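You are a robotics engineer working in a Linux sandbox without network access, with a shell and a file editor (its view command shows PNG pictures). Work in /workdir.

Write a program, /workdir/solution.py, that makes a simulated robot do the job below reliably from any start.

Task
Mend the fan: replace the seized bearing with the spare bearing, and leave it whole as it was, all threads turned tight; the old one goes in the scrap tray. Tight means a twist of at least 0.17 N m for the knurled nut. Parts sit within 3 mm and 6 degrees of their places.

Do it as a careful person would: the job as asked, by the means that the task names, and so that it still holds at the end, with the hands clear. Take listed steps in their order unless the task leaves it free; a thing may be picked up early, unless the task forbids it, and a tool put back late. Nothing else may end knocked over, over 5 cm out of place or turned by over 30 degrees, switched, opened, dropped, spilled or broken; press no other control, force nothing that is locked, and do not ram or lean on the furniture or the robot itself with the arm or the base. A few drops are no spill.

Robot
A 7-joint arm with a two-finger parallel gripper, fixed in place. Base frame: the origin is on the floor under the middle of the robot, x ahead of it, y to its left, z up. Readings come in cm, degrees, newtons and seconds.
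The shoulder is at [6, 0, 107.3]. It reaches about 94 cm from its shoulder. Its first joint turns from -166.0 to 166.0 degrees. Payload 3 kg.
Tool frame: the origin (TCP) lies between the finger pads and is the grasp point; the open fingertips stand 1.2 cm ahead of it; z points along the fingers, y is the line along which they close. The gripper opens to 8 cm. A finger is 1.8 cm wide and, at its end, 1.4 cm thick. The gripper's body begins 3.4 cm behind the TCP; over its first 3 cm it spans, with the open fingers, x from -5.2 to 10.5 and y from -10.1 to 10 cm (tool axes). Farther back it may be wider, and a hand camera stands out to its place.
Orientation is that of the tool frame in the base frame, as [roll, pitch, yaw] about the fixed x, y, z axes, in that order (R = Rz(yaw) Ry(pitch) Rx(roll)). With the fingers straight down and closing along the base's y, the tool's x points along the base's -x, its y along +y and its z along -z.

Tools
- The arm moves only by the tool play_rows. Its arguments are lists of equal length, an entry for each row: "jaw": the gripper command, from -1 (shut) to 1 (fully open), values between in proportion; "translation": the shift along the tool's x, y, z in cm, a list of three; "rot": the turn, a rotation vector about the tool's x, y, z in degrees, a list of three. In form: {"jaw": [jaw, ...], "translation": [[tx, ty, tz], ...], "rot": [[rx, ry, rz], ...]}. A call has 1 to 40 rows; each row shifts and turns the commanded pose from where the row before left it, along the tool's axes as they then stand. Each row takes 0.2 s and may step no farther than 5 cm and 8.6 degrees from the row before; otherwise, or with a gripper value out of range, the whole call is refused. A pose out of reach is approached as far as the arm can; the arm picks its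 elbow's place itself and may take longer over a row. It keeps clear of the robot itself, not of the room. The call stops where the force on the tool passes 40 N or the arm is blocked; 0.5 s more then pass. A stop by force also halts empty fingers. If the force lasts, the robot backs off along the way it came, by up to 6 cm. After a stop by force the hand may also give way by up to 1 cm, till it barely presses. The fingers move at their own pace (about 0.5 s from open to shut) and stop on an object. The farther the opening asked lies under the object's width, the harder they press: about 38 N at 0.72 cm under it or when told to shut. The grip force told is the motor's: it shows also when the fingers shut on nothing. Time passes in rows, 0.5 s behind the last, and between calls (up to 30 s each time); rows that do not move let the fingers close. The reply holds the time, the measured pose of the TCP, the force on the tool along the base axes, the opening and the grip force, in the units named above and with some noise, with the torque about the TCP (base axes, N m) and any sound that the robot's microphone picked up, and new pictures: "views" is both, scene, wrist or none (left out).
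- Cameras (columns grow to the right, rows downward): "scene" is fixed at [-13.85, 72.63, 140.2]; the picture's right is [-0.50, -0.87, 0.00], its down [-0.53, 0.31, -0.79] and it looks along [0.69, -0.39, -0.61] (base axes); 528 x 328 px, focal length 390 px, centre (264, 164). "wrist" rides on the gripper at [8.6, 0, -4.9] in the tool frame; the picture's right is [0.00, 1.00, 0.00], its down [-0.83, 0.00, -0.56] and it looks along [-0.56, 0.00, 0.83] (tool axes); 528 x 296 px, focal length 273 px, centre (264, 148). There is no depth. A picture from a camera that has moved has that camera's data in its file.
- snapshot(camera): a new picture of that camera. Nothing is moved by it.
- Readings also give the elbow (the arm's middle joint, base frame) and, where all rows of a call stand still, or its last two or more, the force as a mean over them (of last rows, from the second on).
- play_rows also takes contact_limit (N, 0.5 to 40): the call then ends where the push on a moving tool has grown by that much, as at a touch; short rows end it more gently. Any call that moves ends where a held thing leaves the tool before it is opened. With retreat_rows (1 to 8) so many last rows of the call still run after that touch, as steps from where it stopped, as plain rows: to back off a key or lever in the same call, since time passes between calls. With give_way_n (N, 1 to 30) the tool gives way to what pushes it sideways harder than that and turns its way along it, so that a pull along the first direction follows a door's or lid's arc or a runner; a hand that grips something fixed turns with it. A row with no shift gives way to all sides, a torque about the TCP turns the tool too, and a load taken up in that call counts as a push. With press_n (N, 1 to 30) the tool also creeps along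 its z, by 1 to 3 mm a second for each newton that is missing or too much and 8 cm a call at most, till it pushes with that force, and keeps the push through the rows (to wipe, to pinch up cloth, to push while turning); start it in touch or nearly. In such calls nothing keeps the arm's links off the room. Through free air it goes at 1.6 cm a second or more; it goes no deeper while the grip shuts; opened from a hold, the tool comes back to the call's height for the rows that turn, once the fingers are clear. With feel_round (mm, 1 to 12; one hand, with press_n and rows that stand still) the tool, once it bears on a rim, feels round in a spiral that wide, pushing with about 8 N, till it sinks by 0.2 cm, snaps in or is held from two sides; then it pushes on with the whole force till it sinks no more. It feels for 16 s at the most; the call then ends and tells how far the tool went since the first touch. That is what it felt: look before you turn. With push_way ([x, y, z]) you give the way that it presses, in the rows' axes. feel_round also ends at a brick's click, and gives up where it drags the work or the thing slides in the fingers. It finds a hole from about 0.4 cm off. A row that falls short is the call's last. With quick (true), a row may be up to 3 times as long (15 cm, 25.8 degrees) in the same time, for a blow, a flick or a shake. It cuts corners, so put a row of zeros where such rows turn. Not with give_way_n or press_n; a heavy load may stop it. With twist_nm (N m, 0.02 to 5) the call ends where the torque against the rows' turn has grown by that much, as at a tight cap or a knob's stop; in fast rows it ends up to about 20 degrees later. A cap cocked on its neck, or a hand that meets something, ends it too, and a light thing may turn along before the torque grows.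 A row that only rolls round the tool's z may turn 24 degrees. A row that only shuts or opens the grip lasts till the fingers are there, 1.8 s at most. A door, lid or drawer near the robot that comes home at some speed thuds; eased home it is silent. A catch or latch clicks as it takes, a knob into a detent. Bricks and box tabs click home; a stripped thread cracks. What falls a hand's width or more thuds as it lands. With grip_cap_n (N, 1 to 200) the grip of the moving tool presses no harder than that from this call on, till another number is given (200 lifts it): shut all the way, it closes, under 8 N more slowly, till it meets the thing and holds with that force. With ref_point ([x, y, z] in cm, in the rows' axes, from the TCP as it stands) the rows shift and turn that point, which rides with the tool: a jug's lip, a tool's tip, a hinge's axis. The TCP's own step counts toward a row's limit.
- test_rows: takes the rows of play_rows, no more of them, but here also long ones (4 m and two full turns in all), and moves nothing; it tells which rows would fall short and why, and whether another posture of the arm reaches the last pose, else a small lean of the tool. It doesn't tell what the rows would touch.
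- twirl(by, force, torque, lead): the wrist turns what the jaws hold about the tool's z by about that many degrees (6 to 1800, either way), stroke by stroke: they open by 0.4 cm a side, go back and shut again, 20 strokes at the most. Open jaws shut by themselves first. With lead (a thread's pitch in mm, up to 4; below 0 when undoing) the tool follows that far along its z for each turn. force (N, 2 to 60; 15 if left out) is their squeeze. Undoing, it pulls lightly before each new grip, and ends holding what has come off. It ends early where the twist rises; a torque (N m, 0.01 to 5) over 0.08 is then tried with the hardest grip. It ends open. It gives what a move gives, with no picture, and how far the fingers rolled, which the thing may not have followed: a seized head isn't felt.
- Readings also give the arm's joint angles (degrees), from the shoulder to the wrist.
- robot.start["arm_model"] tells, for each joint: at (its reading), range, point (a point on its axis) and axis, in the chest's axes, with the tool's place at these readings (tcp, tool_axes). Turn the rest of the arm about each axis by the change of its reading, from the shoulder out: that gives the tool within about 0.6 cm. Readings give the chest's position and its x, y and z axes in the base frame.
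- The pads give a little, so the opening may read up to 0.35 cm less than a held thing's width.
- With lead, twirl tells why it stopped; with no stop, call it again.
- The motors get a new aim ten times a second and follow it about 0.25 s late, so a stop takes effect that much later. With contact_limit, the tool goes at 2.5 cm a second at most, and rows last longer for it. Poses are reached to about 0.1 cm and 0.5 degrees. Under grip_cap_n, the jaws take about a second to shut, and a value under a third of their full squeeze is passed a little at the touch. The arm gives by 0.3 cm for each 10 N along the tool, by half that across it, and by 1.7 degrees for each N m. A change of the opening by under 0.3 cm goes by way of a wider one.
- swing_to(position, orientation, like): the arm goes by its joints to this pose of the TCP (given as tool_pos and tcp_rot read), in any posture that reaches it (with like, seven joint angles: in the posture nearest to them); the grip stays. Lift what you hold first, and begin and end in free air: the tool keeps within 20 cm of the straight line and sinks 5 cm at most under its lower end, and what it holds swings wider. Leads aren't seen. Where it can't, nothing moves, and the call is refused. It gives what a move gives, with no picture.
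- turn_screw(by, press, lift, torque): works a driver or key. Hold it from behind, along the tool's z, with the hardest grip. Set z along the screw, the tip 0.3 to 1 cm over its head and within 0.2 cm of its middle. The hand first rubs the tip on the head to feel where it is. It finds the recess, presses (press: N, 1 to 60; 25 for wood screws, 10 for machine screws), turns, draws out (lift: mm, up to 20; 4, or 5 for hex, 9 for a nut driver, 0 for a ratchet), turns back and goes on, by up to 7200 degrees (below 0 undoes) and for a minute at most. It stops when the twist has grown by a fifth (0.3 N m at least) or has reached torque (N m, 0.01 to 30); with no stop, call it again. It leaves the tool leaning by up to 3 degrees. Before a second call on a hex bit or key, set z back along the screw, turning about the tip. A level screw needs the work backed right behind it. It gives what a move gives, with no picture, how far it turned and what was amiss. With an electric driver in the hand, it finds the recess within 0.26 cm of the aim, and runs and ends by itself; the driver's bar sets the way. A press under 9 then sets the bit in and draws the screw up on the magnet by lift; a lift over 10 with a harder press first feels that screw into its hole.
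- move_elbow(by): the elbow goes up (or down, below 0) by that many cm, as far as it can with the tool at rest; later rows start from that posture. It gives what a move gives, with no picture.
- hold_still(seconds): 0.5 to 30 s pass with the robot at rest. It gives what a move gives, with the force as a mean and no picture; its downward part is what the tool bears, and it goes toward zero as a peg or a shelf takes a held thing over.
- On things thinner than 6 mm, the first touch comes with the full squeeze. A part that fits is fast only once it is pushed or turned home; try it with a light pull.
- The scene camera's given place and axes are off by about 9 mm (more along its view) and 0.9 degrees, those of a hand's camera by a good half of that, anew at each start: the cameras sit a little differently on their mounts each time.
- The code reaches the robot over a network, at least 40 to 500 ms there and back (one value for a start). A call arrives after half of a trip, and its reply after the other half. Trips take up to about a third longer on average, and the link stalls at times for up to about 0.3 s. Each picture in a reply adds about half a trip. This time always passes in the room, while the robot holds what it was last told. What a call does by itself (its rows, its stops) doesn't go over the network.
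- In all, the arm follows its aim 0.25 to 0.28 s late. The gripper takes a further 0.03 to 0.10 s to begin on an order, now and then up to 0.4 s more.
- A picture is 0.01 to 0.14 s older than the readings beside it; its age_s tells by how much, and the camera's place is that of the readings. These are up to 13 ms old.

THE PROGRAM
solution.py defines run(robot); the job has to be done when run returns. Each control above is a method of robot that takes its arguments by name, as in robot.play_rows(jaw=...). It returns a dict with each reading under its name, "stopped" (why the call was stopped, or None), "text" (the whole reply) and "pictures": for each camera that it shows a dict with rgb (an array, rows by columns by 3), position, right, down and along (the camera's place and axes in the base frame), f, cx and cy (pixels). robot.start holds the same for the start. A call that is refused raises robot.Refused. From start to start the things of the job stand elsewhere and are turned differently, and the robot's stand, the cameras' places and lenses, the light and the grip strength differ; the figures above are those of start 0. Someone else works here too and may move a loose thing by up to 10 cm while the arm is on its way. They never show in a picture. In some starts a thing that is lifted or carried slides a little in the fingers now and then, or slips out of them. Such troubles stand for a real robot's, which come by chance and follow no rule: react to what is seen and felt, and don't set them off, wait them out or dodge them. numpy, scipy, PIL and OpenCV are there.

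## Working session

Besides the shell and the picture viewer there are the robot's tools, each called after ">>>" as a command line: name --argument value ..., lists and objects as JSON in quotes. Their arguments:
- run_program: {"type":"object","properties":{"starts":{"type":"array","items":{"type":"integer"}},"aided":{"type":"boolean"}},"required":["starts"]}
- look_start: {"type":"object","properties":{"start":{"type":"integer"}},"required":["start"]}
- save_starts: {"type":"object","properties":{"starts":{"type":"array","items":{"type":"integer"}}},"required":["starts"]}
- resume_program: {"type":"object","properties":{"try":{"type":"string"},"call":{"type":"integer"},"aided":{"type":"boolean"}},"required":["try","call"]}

Start 0 reads:
time: 0.0
tool_pos: [17.19, 35.3, 104.44]
tcp_rot: [180.0, 0.0, 180.0]
wrist_force: [0.8, 0.3, 0.3]
moment: [-0.01, 0.01, -0.02]
grip_width: 8.0
grasp_force: 0.1
joint angles: [72.0, -29.9, 0.4, 152.4, 0.3, 57.5, 72.2]
elbow: [3.04, -8.25, 139.05]
chest position: [0.01, -0.0, 107.3]
chest axes: [[1.0, 0.0, 0.0], [0.0, 1.0, 0.0], [0.0, 0.0, 1.0]]
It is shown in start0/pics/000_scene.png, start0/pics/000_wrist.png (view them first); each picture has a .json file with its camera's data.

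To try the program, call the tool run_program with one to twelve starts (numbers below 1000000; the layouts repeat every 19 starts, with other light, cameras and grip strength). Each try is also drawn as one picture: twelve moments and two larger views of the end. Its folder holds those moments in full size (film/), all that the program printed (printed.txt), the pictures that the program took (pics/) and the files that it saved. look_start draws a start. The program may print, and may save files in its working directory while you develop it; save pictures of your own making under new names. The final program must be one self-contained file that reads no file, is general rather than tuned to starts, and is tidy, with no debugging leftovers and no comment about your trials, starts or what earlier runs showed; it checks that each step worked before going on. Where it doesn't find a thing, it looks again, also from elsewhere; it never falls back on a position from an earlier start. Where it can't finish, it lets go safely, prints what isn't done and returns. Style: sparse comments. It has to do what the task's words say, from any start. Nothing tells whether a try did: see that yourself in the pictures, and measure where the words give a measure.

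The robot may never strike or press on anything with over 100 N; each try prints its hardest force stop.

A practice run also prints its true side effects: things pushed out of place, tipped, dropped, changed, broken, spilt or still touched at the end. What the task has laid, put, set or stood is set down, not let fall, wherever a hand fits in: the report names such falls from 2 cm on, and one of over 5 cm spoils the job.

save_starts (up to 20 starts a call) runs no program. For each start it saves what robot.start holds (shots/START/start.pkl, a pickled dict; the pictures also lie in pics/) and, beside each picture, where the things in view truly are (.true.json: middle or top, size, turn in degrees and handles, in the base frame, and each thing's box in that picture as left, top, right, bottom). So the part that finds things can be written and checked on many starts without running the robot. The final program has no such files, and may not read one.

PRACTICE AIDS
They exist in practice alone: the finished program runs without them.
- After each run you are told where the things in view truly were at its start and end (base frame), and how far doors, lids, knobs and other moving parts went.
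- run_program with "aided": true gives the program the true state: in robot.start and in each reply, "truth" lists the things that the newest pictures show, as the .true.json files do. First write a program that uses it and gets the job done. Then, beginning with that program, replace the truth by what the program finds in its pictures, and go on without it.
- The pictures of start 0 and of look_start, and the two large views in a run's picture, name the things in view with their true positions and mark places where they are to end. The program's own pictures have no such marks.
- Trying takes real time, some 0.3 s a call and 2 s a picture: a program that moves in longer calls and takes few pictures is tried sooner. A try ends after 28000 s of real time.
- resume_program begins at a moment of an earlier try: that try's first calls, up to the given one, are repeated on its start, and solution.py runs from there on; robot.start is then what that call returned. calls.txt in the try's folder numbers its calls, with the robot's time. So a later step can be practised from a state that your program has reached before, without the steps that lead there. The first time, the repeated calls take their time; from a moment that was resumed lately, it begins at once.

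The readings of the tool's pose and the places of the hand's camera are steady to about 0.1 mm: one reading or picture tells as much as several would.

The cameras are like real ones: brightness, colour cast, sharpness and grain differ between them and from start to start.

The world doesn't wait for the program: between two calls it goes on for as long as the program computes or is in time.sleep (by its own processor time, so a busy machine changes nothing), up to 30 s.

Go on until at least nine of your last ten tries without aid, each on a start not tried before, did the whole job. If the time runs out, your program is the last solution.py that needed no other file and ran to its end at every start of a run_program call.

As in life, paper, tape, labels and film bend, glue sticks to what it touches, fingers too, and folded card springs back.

```bash
cd /workdir; ls -laR . | head -50; cat start0/pics/*.json; nproc; free -g; python3 -c "import cv2, scipy, numpy; print(cv2.__version__, scipy.__version__, numpy.__version__)"
```

```text
.:
total 16
drwxr-xr-x  4 agent agent 4096 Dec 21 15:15 .
drwxr-xr-x 22 root  root  4096 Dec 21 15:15 ..
drwxr-xr-x  2 agent agent 4096 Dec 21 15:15 pics
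drwxr-xr-x  3 agent agent 4096 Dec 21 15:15 start0

./pics:
total 8
drwxr-xr-x 2 agent agent 4096 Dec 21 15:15 .
drwxr-xr-x 4 agent agent 4096 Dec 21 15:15 ..

./start0:
total 12
drwxr-xr-x 3 agent agent 4096 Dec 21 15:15 .
drwxr-xr-x 4 agent agent 4096 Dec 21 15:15 ..
drwxr-xr-x 2 agent agent 4096 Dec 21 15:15 pics

./start0/pics:
total 440
drwxr-xr-x 2 agent agent   4096 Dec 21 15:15 .
drwxr-xr-x 3 agent agent   4096 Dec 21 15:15 ..
-rw-r--r-- 1 agent agent    197 Jan  1  1970 000_scene.json
-rw-r--r-- 1 agent agent 236957 Jan  1  1970 000_scene.png
-rw-r--r-- 1 agent agent    193 Jan  1  1970 000_wrist.json
-rw-r--r-- 1 agent agent 194275 Jan  1  1970 000_wrist.png
{"position": [-13.85, 72.63, 140.2], "right": [-0.4974, -0.8675, 0.0], "down": [-0.5321, 0.3051, -0.7898], "along": [0.6852, -0.3929, -0.6133], "f": 389.8, "cx": 264.0, "cy": 164.0, "age_s": 0.039}{"position": [8.71, 35.31, 109.39], "right": [-0.0003, 1.0, 0.0007], "down": [0.8257, -0.0001, 0.5641], "along": [0.5641, 0.0007, -0.8257], "f": 273.3, "cx": 264.0, "cy": 148.0, "age_s": 0.042}2
               total        used        free      shared  buff/cache   available
Mem:               3           0           3           0           0           3
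Swap:              0           0           0
4.12.0 1.16.1 2.3.5
```

View /workdir/start0/pics/000_scene.png

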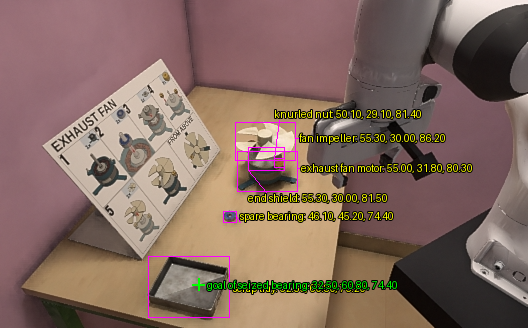

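View /workdir/start0/pics/000_wrist.png

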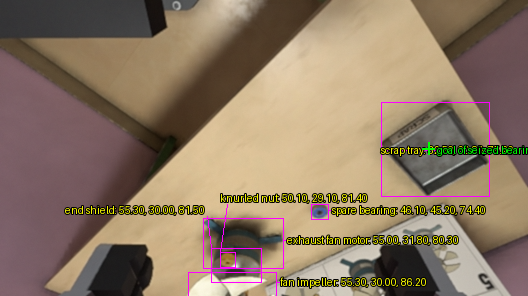

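>>> save_starts --starts '[0,1,2,3,4,5,6,7,8,9,10,11,12,13,14,15,16,17,18]'

```text
shots/0: start.pkl, pics/000_scene.true.json, pics/000_wrist.true.json
shots/1: start.pkl, pics/000_scene.true.json, pics/000_wrist.true.json
shots/2: start.pkl, pics/000_scene.true.json, pics/000_wrist.true.json
shots/3: start.pkl, pics/000_scene.true.json, pics/000_wrist.true.json
shots/4: start.pkl, pics/000_scene.true.json, pics/000_wrist.true.json
shots/5: start.pkl, pics/000_scene.true.json, pics/000_wrist.true.json
shots/6: start.pkl, pics/000_scene.true.json, pics/000_wrist.true.json
shots/7: start.pkl, pics/000_scene.true.json, pics/000_wrist.true.json
shots/8: start.pkl, pics/000_scene.true.json, pics/000_wrist.true.json
shots/9: start.pkl, pics/000_scene.true.json, pics/000_wrist.true.json
shots/10: start.pkl, pics/000_scene.true.json, pics/000_wrist.true.json
shots/11: start.pkl, pics/000_scene.true.json, pics/000_wrist.true.json
shots/12: start.pkl, pics/000_scene.true.json, pics/000_wrist.true.json
shots/13: start.pkl, pics/000_scene.true.json, pics/000_wrist.true.json
shots/14: start.pkl, pics/000_scene.true.json, pics/000_wrist.true.json
shots/15: start.pkl, pics/000_scene.true.json, pics/000_wrist.true.json
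shots/16: start.pkl, pics/000_scene.true.json, pics/000_wrist.true.json
shots/17: start.pkl, pics/000_scene.true.json, pics/000_wrist.true.json
shots/18: start.pkl, pics/000_scene.true.json, pics/000_wrist.true.json
```

```bash
cd /workdir; ls -R shots/0; cat shots/0/pics/*.true.json; python3 -c "
import pickle
s=pickle.load(open('shots/0/start.pkl','rb'))
for k,v in s.items():
    if k=='pictures':
        for c,p in v.items(): print(c,{a:(b if a!='rgb' else b.shape) for a,b in p.items()})
    else: print(k,v)
"
```

```text
shots/0:
pics
start.pkl

shots/0/pics:
000_scene.json
000_scene.png
000_scene.true.json
000_wrist.json
000_wrist.png
000_wrist.true.json
{"time_s": 0.0, "things": [{"name": "exhaust fan motor", "centre": [55.0, 31.8, 80.3], "size": [16.1, 14.0, 12.6], "yaw": 10.0, "tilt": 0, "foot_top_z": [74.0, 86.6], "box": [237, 151, 297, 191]}, {"name": "end shield", "centre": [55.3, 30.0, 81.5], "size": [12.6, 9.0, 2.6], "yaw": 10.0, "tilt": 0, "foot_top_z": [80.2, 82.8], "box": [248, 147, 284, 170]}, {"name": "spare bearing", "centre": [46.1, 45.2, 74.4], "size": [3.0, 3.0, 0.9], "yaw": 171.0, "tilt": 0, "foot_top_z": [74.0, 74.9], "box": [223, 211, 236, 222]}, {"name": "knurled nut", "centre": [50.1, 29.1, 81.4], "size": [2.3, 2.3, 1.7], "yaw": 10.0, "tilt": 0, "foot_top_z": [80.6, 82.3], "box": [274, 158, 284, 167]}, {"name": "fan impeller", "centre": [55.3, 30.0, 86.2], "size": [15.0, 14.9, 3.2], "yaw": 10.0, "tilt": 0, "foot_top_z": [84.6, 87.8], "box": [235, 122, 295, 160]}, {"name": "tray", "top": [32.5, 60.8, 74.4], "size": [9.4, 12.4], "yaw": -45.0}, {"name": "scrap tray", "centre": [32.5, 60.8, 75.2], "size": [10.0, 13.0, 2.5], "yaw": -45.0, "tilt": 0, "foot_top_z": [74.0, 76.5], "box": [148, 256, 229, 317]}]}{"time_s": 0.0, "things": [{"name": "exhaust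 fan motor", "centre": [55.0, 31.8, 80.3], "size": [16.1, 14.0, 12.6], "yaw": 10.0, "tilt": 0, "foot_top_z": [74.0, 86.6], "box": [203, 218, 283, 268]}, {"name": "end shield", "centre": [55.3, 30.0, 81.5], "size": [12.6, 9.0, 2.6], "yaw": 10.0, "tilt": 0, "foot_top_z": [80.2, 82.8], "box": [211, 248, 261, 282]}, {"name": "spare bearing", "centre": [46.1, 45.2, 74.4], "size": [3.0, 3.0, 0.9], "yaw": 171.0, "tilt": 0, "foot_top_z": [74.0, 74.9], "box": [311, 204, 328, 219]}, {"name": "knurled nut", "centre": [50.1, 29.1, 81.4], "size": [2.3, 2.3, 1.7], "yaw": 10.0, "tilt": 0, "foot_top_z": [80.6, 82.3], "box": [220, 252, 235, 267]}, {"name": "fan impeller", "centre": [55.3, 30.0, 86.2], "size": [15.0, 14.9, 3.2], "yaw": 10.0, "tilt": 0, "foot_top_z": [84.6, 87.8], "box": [188, 272, 276, 296]}, {"name": "tray", "top": [32.5, 60.8, 74.4], "size": [9.4, 12.4], "yaw": -45.0}, {"name": "scrap tray", "centre": [32.5, 60.8, 75.2], "size": [10.0, 13.0, 2.5], "yaw": -45.0, "tilt": 0, "foot_top_z": [74.0, 76.5], "box": [381, 102, 489, 196]}]}stopped None
text time: 0.0
tool_pos: [17.19, 35.3, 104.44]
tcp_rot: [180.0, 0.0, 180.0]
wrist_force: [0.8, 0.3, 0.3]
moment: [-0.01, 0.01, -0.02]
grip_width: 8.0
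grasp_force: 0.1
joint angles: [72.0, -29.9, 0.4, 152.4, 0.3, 57.5, 72.2]
elbow: [3.04, -8.25, 139.05]
chest position: [0.01, -0.0, 107.3]
chest axes: [[1.0, 0.0, 0.0], [0.0, 1.0, 0.0], [0.0, 0.0, 1.0]]
time 0.0
tool_pos [17.19, 35.3, 104.44]
tcp_rot [180.0, 0.0, 180.0]
wrist_force [0.8, 0.3, 0.3]
moment [-0.01, 0.01, -0.02]
grip_width 8.0
grasp_force 0.1
joint angles [72.0, -29.9, 0.4, 152.4, 0.3, 57.5, 72.2]
elbow [3.04, -8.25, 139.05]
chest position [0.01, -0.0, 107.3]
chest axes [[1.0, 0.0, 0.0], [0.0, 1.0, 0.0], [0.0, 0.0, 1.0]]
scene {'position': array([-13.85,  72.63, 140.2 ]), 'right': array([-0.4974, -0.8675,  0.    ]), 'down': array([-0.5321,  0.3051, -0.7898]), 'along': array([ 0.6852, -0.3929, -0.6133]), 'f': 389.8, 'cx': 264.0, 'cy': 164.0, 'age_s': 0.039, 'rgb': (328, 528, 3)}
wrist {'position': array([  8.71,  35.31, 109.39]), 'right': array([-3.e-04,  1.e+00,  7.e-04]), 'down': array([ 8.257e-01, -1.000e-04,  5.641e-01]), 'along': array([ 5.641e-01,  7.000e-04, -8.257e-01]), 'f': 273.3, 'cx': 264.0, 'cy': 148.0, 'age_s': 0.042, 'rgb': (296, 528, 3)}
arm_model {'at': [71.96, -29.92, 0.43, 152.38, 0.25, 57.54, 72.2], 'range': [[-164.0, 164.0], [-99.0, 99.0], [-164.0, 164.0], [6.0, 174.0], [-164.0, 164.0], [-33.0, 179.0], [-209.0, 119.0]], 'point': [[6.0, 0.0, 0.0], [6.0, 0.0, 0.0], [1.12, -14.99, 27.39], [3.27, -8.17, 31.5], [14.5, 26.91, 17.86], [14.5, 26.91, 17.86], [17.19, 35.29, 7.16]], 'axis': [[0.0, 0.0, 1.0], [-0.9509, 0.3096, 0.0], [-0.1545, -0.4743, 0.8667], [-0.9528, 0.3035, -0.0037], [0.258, 0.8034, -0.5366], [-0.9521, 0.3058, 0.0], [0.0, 0.0001, -1.0]], 'slides': [False, False, False, False, False, False, False], 'tcp': [17.19, 35.29, -2.84], 'tool_axes': [[-1.0, 0.0001, 0.0], [0.0001, 1.0, 0.0001], [0.0, 0.0001, -1.0]]}
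```

```bash
cd /workdir; mkdir -p v; python3 -c "
from PIL import Image
im=Image.open('shots/0/pics/000_scene.png').crop((30,50,330,328)); im=im.resize((im.width*4,im.height*4),Image.LANCZOS); im.save('v/a.png')
W=Image.new('RGB',(528*4,328*5))
for i in range(19):
    W.paste(Image.open(f'shots/{i}/pics/000_scene.png'),((i%4)*528,(i//4)*328))
W.save('v/scenes.png')
W=Image.new('RGB',(528*4,296*5))
for i in range(19):
    W.paste(Image.open(f'shots/{i}/pics/000_wrist.png'),((i%4)*528,(i//4)*296))
W.save('v/wrists.png')
import json,pickle
for i in range(19):
    s=pickle.load(open(f'shots/{i}/start.pkl','rb'))
    print(i,s['tool_pos'],s['tcp_rot'],s['chest position'],s['pictures']['scene']['position'],s['pictures']['scene']['f'],s['pictures']['wrist']['f'], s['joint angles'])
    d={}
    for c in ('scene','wrist'):
        for t in json.load(open(f'shots/{i}/pics/000_{c}.true.json'))['things']: d[t['name']]=t
    for n,t in d.items(): print('    ',n,t.get('centre',t.get('top')),t['size'],t['yaw'],t.get('foot_top_z'))
"
```

```text
0 [17.19, 35.3, 104.44] [180.0, 0.0, 180.0] [0.01, -0.0, 107.3] [-13.85  72.63 140.2 ] 389.8 273.3 [72.0, -29.9, 0.4, 152.4, 0.3, 57.5, 72.2]
     exhaust fan motor [55.0, 31.8, 80.3] [16.1, 14.0, 12.6] 10.0 [74.0, 86.6]
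     end shield [55.3, 30.0, 81.5] [12.6, 9.0, 2.6] 10.0 [80.2, 82.8]
     spare bearing [46.1, 45.2, 74.4] [3.0, 3.0, 0.9] 171.0 [74.0, 74.9]
     knurled nut [50.1, 29.1, 81.4] [2.3, 2.3, 1.7] 10.0 [80.6, 82.3]
     fan impeller [55.3, 30.0, 86.2] [15.0, 14.9, 3.2] 10.0 [84.6, 87.8]
     tray [32.5, 60.8, 74.4] [9.4, 12.4] -45.0 None
     scrap tray [32.5, 60.8, 75.2] [10.0, 13.0, 2.5] -45.0 [74.0, 76.5]
1 [14.24, 38.16, 100.52] [180.0, 0.0, -180.0] [0.0, 0.0, 107.3] [-78.22  -7.45 135.08] 450.6 273.3 [76.3, -22.5, 1.6, 152.6, 0.8, 49.9, 77.2]
     exhaust fan motor [28.0, 51.4, 80.3] [16.1, 14.0, 12.6] -79.0 [74.0, 86.6]
     end shield [26.2, 51.1, 81.5] [12.6, 9.0, 2.6] -79.0 [80.2, 82.8]
     spare bearing [48.8, 38.1, 74.4] [3.0, 3.0, 0.9] 22.0 [74.0, 74.9]
     knurled nut [27.2, 45.9, 81.4] [2.3, 2.3, 1.7] -79.0 [80.6, 82.3]
     fan impeller [26.2, 51.1, 86.2] [15.0, 14.9, 3.2] -79.0 [84.6, 87.8]
     tray [0.0, 56.0, 74.4] [9.4, 12.4] 0.0 None
     scrap tray [0.0, 56.0, 75.2] [10.0, 13.0, 2.5] 0.0 [74.0, 76.5]
     fan leaflet [32.1, 74.4, 87.3] [42.0, 19.3, 26.5] 6.0 [74.0, 100.5]
2 [39.95, 39.23, 103.75] [-180.0, 0.0, -180.0] [0.01, 0.01, 107.29] [-27.16  38.86 148.88] 447.0 273.3 [47.9, -2.8, 1.2, 127.1, 0.1, 55.7, 49.1]
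     exhaust fan motor [36.4, 56.1, 80.3] [16.1, 14.0, 12.6] 10.0 [74.0, 86.6]
     end shield [36.7, 54.3, 81.5] [12.6, 9.0, 2.6] 10.0 [80.2, 82.8]
     spare bearing [33.9, 69.5, 74.4] [3.0, 3.0, 0.9] 27.0 [74.0, 74.9]
     knurled nut [41.9, 55.3, 81.4] [2.3, 2.3, 1.7] 10.0 [80.6, 82.3]
     fan impeller [36.7, 54.3, 86.2] [15.0, 14.9, 3.2] 10.0 [84.6, 87.8]
     tray [10.0, 66.0, 74.4] [9.4, 12.4] 0.0 None
3 [37.96, 30.23, 103.26] [-180.0, 0.0, 180.0] [-0.01, -0.01, 107.29] [-34.04  37.94 134.64] 450.6 273.3 [43.4, -15.9, 0.0, 142.0, 0.0, 53.9, 43.4]
     exhaust fan motor [42.0, 50.8, 80.3] [16.1, 14.0, 12.6] -115.0 [74.0, 86.6]
     end shield [40.3, 51.5, 81.5] [12.6, 9.0, 2.6] -115.0 [80.2, 82.8]
     spare bearing [63.7, 27.7, 74.4] [3.0, 3.0, 0.9] 96.0 [74.0, 74.9]
     knurled nut [38.1, 46.7, 81.4] [2.3, 2.3, 1.7] -115.0 [80.6, 82.3]
     fan impeller [40.3, 51.5, 86.2] [15.0, 14.9, 3.2] -115.0 [84.6, 87.8]
     tray [32.5, 74.9, 74.4] [9.4, 12.4] -45.0 None
4 [40.69, 27.76, 110.87] [-180.0, 0.0, -180.0] [0.01, -0.02, 107.28] [-32.05  21.89 149.1 ] 450.6 273.3 [38.2, -19.5, 0.4, 133.8, 0.1, 65.7, 38.5]
     exhaust fan motor [30.5, 57.2, 80.3] [16.1, 14.0, 12.6] 22.0 [74.0, 86.6]
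     end shield [31.1, 55.5, 81.5] [12.6, 9.0, 2.6] 22.0 [80.2, 82.8]
     spare bearing [43.4, 34.5, 74.4] [3.0, 3.0, 0.9] 2.0 [74.0, 74.9]
     knurled nut [26.2, 53.6, 81.4] [2.3, 2.3, 1.7] 22.0 [80.6, 82.3]
     fan impeller [31.1, 55.5, 86.2] [15.0, 14.9, 3.2] 22.0 [84.6, 87.8]
     tray [10.0, 56.0, 74.4] [9.4, 12.4] 0.0 None
5 [40.95, 12.78, 102.25] [-180.0, 0.0, -180.0] [0.01, 0.01, 107.32] [ 23.45  13.91 176.75] 450.6 273.3 [19.5, -27.7, 0.6, 154.1, 0.3, 53.6, 19.8]
     exhaust fan motor [30.2, 38.7, 80.3] [16.1, 14.0, 12.6] 19.0 [74.0, 86.6]
     end shield [30.8, 36.9, 81.5] [12.6, 9.0, 2.6] 19.0 [80.2, 82.8]
     spare bearing [16.8, 52.1, 74.4] [3.0, 3.0, 0.9] 19.0 [74.0, 74.9]
     knurled nut [25.8, 35.2, 81.4] [2.3, 2.3, 1.7] 19.0 [80.6, 82.3]
     fan impeller [30.8, 36.9, 86.2] [15.0, 14.9, 3.2] 19.0 [84.6, 87.8]
     tray [0.0, 51.0, 74.4] [9.4, 12.4] 0.0 None
6 [39.22, 39.95, 104.1] [-180.0, 0.0, -180.0] [0.0, 0.0, 107.31] [ 21.79  49.98 145.76] 198.5 273.3 [49.2, -2.9, 1.1, 126.7, 0.1, 56.2, 50.2]
     exhaust fan motor [28.7, 52.2, 80.3] [16.1, 14.0, 12.6] 18.0 [74.0, 86.6]
     end shield [29.3, 50.5, 81.5] [12.6, 9.0, 2.6] 18.0 [80.2, 82.8]
     spare bearing [45.6, 60.1, 74.4] [3.0, 3.0, 0.9] 102.0 [74.0, 74.9]
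     knurled nut [34.3, 52.1, 81.4] [2.3, 2.3, 1.7] 18.0 [80.6, 82.3]
     fan impeller [29.3, 50.5, 86.2] [15.0, 14.9, 3.2] 18.0 [84.6, 87.8]
     tray [5.0, 61.0, 74.4] [9.4, 12.4] 0.0 None
     fan leaflet [41.2, 77.0, 87.3] [42.0, 19.3, 26.5] 2.0 [74.0, 100.5]
7 [41.89, 29.74, 110.26] [-180.0, 0.0, -179.9] [0.02, -0.02, 107.31] [ 22.38  30.28 172.92] 450.6 273.3 [38.0, -15.4, 1.5, 130.7, 0.4, 64.6, 39.2]
     exhaust fan motor [23.2, 52.0, 80.3] [16.1, 14.0, 12.6] -58.0 [74.0, 86.6]
     end shield [21.6, 51.1, 81.5] [12.6, 9.0, 2.6] -58.0 [80.2, 82.8]
     spare bearing [44.2, 52.6, 74.4] [3.0, 3.0, 0.9] -169.0 [74.0, 74.9]
     knurled nut [18.8, 55.6, 81.4] [2.3, 2.3, 1.7] -58.0 [80.6, 82.3]
     fan impeller [21.6, 51.1, 86.2] [15.0, 14.9, 3.2] -58.0 [84.6, 87.8]
     tray [0.0, 61.0, 74.4] [9.4, 12.4] 0.0 None
8 [21.6, 38.35, 108.2] [180.0, 0.0, -180.0] [-0.01, -0.02, 107.3] [ 76.61  11.1  146.6 ] 450.6 273.3 [66.9, -23.9, 0.9, 141.7, 0.4, 62.2, 67.5]
     exhaust fan motor [25.9, 48.9, 80.3] [16.1, 14.0, 12.6] -9.0 [74.0, 86.6]
     end shield [25.6, 47.1, 81.5] [12.6, 9.0, 2.6] -9.0 [80.2, 82.8]
     spare bearing [29.3, 61.0, 74.4] [3.0, 3.0, 0.9] -13.0 [74.0, 74.9]
     knurled nut [30.9, 46.3, 81.4] [2.3, 2.3, 1.7] -9.0 [80.6, 82.3]
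     fan impeller [25.6, 47.1, 86.2] [15.0, 14.9, 3.2] -9.0 [84.6, 87.8]
     tray [5.0, 56.0, 74.4] [9.4, 12.4] 0.0 None
     scrap tray [5.0, 56.0, 75.2] [10.0, 13.0, 2.5] 0.0 [74.0, 76.5]
9 [14.07, 38.83, 108.41] [180.0, 0.0, 180.0] [-0.01, 0.01, 107.31] [ 49.5   14.67 176.16] 397.8 273.3 [76.8, -27.2, 1.4, 144.2, 0.7, 63.0, 77.7]
     exhaust fan motor [40.6, 48.2, 80.3] [16.1, 14.0, 12.6] -17.0 [74.0, 86.6]
     end shield [40.1, 46.5, 81.5] [12.6, 9.0, 2.6] -17.0 [80.2, 82.8]
     spare bearing [54.1, 34.8, 74.4] [3.0, 3.0, 0.9] -68.0 [74.0, 74.9]
     knurled nut [35.0, 48.0, 81.4] [2.3, 2.3, 1.7] -17.0 [80.6, 82.3]
     fan impeller [40.1, 46.5, 86.2] [15.0, 14.9, 3.2] -17.0 [84.6, 87.8]
     tray [5.0, 51.0, 74.4] [9.4, 12.4] 0.0 None
     scrap tray [5.0, 51.0, 75.2] [10.0, 13.0, 2.5] 0.0 [74.0, 76.5]
10 [42.24, 27.41, 104.05] [180.0, 0.0, -180.0] [-0.0, -0.0, 107.29] [-43.46  20.02 117.37] 450.6 273.3 [37.1, -13.9, 0.0, 138.8, 0.0, 55.1, 37.1]
     exhaust fan motor [30.6, 56.0, 80.3] [16.1, 14.0, 12.6] -39.0 [74.0, 86.6]
     end shield [29.5, 54.6, 81.5] [12.6, 9.0, 2.6] -39.0 [80.2, 82.8]
     spare bearing [61.2, 54.3, 74.4] [3.0, 3.0, 0.9] 11.0 [74.0, 74.9]
     knurled nut [33.7, 51.3, 81.4] [2.3, 2.3, 1.7] -39.0 [80.6, 82.3]
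     fan impeller [29.5, 54.6, 86.2] [15.0, 14.9, 3.2] -39.0 [84.6, 87.8]
     tray [5.0, 61.0, 74.4] [9.4, 12.4] 0.0 None
11 [37.77, -7.31, 110.81] [-180.0, 0.0, -180.0] [0.0, -0.01, 107.3] [ 18.73  63.89 110.03] 450.6 273.3 [-4.4, -42.7, -7.3, 151.3, -5.2, 71.3, -8.1]
     exhaust fan motor [53.2, -31.4, 80.3] [16.1, 14.0, 12.6] -94.0 [74.0, 86.6]
     end shield [51.4, -31.2, 81.5] [12.6, 9.0, 2.6] -94.0 [80.2, 82.8]
     spare bearing [34.8, -27.2, 74.4] [3.0, 3.0, 0.9] 13.0 [74.0, 74.9]
     knurled nut [51.0, -36.5, 81.4] [2.3, 2.3, 1.7] -94.0 [80.6, 82.3]
     fan impeller [51.4, -31.2, 86.2] [15.0, 14.9, 3.2] -94.0 [84.6, 87.8]
     tray [51.0, 5.0, 74.4] [9.4, 12.4] -90.0 None
     scrap tray [51.0, 5.0, 75.2] [10.0, 13.0, 2.5] -90.0 [74.0, 76.5]
12 [34.03, 43.22, 109.05] [180.0, 0.0, 180.0] [0.01, 0.0, 107.31] [ 39.11 -49.1  130.91] 211.9 273.3 [56.9, -6.3, 0.2, 123.0, 0.0, 63.3, 57.0]
     exhaust fan motor [27.9, 45.8, 80.3] [16.1, 14.0, 12.6] 8.0 [74.0, 86.6]
     end shield [28.1, 44.0, 81.5] [12.6, 9.0, 2.6] 8.0 [80.2, 82.8]
     spare bearing [41.1, 58.5, 74.4] [3.0, 3.0, 0.9] 21.0 [74.0, 74.9]
     knurled nut [33.4, 44.8, 81.4] [2.3, 2.3, 1.7] 8.0 [80.6, 82.3]
     fan impeller [28.1, 44.0, 86.2] [15.0, 14.9, 3.2] 8.0 [84.6, 87.8]
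     tray [0.0, 56.0, 74.4] [9.4, 12.4] 0.0 None
     fan leaflet [31.4, 77.9, 87.3] [42.0, 19.3, 26.5] 0.0 [74.0, 100.5]
13 [49.14, -12.37, 101.81] [180.0, 0.0, 180.0] [-0.01, -0.0, 107.31] [-38.89  83.01 163.07] 450.6 273.3 [10.7, -14.6, -26.3, 141.4, -8.1, 52.0, -9.8]
     exhaust fan motor [51.8, 31.5, 80.3] [16.1, 14.0, 12.6] -6.0 [74.0, 86.6]
     end shield [51.6, 29.7, 81.5] [12.6, 9.0, 2.6] -6.0 [80.2, 82.8]
     spare bearing [70.3, 13.5, 74.4] [3.0, 3.0, 0.9] 157.0 [74.0, 74.9]
     knurled nut [46.3, 30.2, 81.4] [2.3, 2.3, 1.7] -6.0 [80.6, 82.3]
     fan impeller [51.6, 29.7, 86.2] [15.0, 14.9, 3.2] -6.0 [84.6, 87.8]
     tray [39.6, 60.8, 74.4] [9.4, 12.4] -45.0 None
14 [20.99, 34.1, 109.52] [-180.0, 0.0, -180.0] [0.0, 0.01, 107.3] [ 72.97  21.78 164.54] 344.4 273.3 [65.5, -32.4, 0.6, 146.6, 0.4, 65.9, 65.9]
     exhaust fan motor [38.7, 71.5, 80.3] [16.1, 14.0, 12.6] -30.0 [74.0, 86.6]
     end shield [37.8, 69.9, 81.5] [12.6, 9.0, 2.6] -30.0 [80.2, 82.8]
     spare bearing [60.2, 54.5, 74.4] [3.0, 3.0, 0.9] -162.0 [74.0, 74.9]
     knurled nut [42.4, 67.3, 81.4] [2.3, 2.3, 1.7] -30.0 [80.6, 82.3]
     fan impeller [37.8, 69.9, 86.2] [15.0, 14.9, 3.2] -30.0 [84.6, 87.8]
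     tray [10.0, 76.0, 74.4] [9.4, 12.4] 0.0 None
15 [42.52, 34.68, 101.02] [180.0, 0.0, 180.0] [0.01, -0.0, 107.29] [-41.63  13.74 139.66] 428.2 273.3 [43.3, -3.2, 0.2, 132.0, 0.0, 51.2, 43.5]
     exhaust fan motor [38.1, 52.2, 80.3] [16.1, 14.0, 12.6] 16.0 [74.0, 86.6]
     end shield [38.6, 50.4, 81.5] [12.6, 9.0, 2.6] 16.0 [80.2, 82.8]
     spare bearing [21.9, 35.9, 74.4] [3.0, 3.0, 0.9] 88.0 [74.0, 74.9]
     knurled nut [43.7, 51.9, 81.4] [2.3, 2.3, 1.7] 16.0 [80.6, 82.3]
     fan impeller [38.6, 50.4, 86.2] [15.0, 14.9, 3.2] 16.0 [84.6, 87.8]
     tray [0.0, 51.0, 74.4] [9.4, 12.4] 0.0 None
     fan leaflet [28.2, 73.3, 87.3] [42.0, 19.3, 26.5] 1.0 [74.0, 100.5]
16 [17.35, 40.59, 102.31] [180.0, 0.0, 180.0] [0.0, 0.01, 107.31] [ 71.16  13.68 160.15] 368.4 273.3 [72.9, -18.4, 1.5, 145.9, 0.6, 52.4, 73.9]
     exhaust fan motor [16.3, 51.7, 80.3] [16.1, 14.0, 12.6] -10.0 [74.0, 86.6]
     end shield [15.9, 49.9, 81.5] [12.6, 9.0, 2.6] -10.0 [80.2, 82.8]
     spare bearing [56.3, 52.8, 74.4] [3.0, 3.0, 0.9] -167.0 [74.0, 74.9]
     knurled nut [21.2, 49.0, 81.4] [2.3, 2.3, 1.7] -10.0 [80.6, 82.3]
     fan impeller [15.9, 49.9, 86.2] [15.0, 14.9, 3.2] -10.0 [84.6, 87.8]
     tray [0.0, 61.0, 74.4] [9.4, 12.4] 0.0 None
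     scrap tray [0.0, 61.0, 75.2] [10.0, 13.0, 2.5] 0.0 [74.0, 76.5]
17 [8.96, 39.49, 103.48] [-180.0, 0.0, 180.0] [0.01, 0.02, 107.3] [-49.6   80.91 174.56] 450.6 273.3 [72.9, -24.6, 12.6, 149.1, 6.3, 55.2, 80.7]
     exhaust fan motor [32.0, 54.5, 80.3] [16.1, 14.0, 12.6] -16.0 [74.0, 86.6]
     end shield [31.5, 52.8, 81.5] [12.6, 9.0, 2.6] -16.0 [80.2, 82.8]
     spare bearing [51.0, 47.6, 74.4] [3.0, 3.0, 0.9] -160.0 [74.0, 74.9]
     knurled nut [26.4, 54.2, 81.4] [2.3, 2.3, 1.7] -16.0 [80.6, 82.3]
     fan impeller [31.5, 52.8, 86.2] [15.0, 14.9, 3.2] -16.0 [84.6, 87.8]
     tray [18.4, 75.0, 74.4] [9.4, 12.4] -45.0 None
18 [20.1, -34.5, 101.5] [180.0, 0.0, 180.0] [-0.0, -0.01, 107.3] [-14.46  72.92 149.  ] 450.6 273.3 [-66.9, -26.9, -0.9, 154.7, -0.5, 52.2, -67.4]
     exhaust fan motor [39.5, -20.1, 80.3] [16.1, 14.0, 12.6] -122.0 [74.0, 86.6]
     end shield [37.9, -19.1, 81.5] [12.6, 9.0, 2.6] -122.0 [80.2, 82.8]
     spare bearing [36.7, -34.3, 74.4] [3.0, 3.0, 0.9] 63.0 [74.0, 74.9]
     knurled nut [35.1, -23.6, 81.4] [2.3, 2.3, 1.7] -122.0 [80.6, 82.3]
     fan impeller [37.9, -19.1, 86.2] [15.0, 14.9, 3.2] -122.0 [84.6, 87.8]
     tray [51.0, 5.0, 74.4] [9.4, 12.4] -90.0 None
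```

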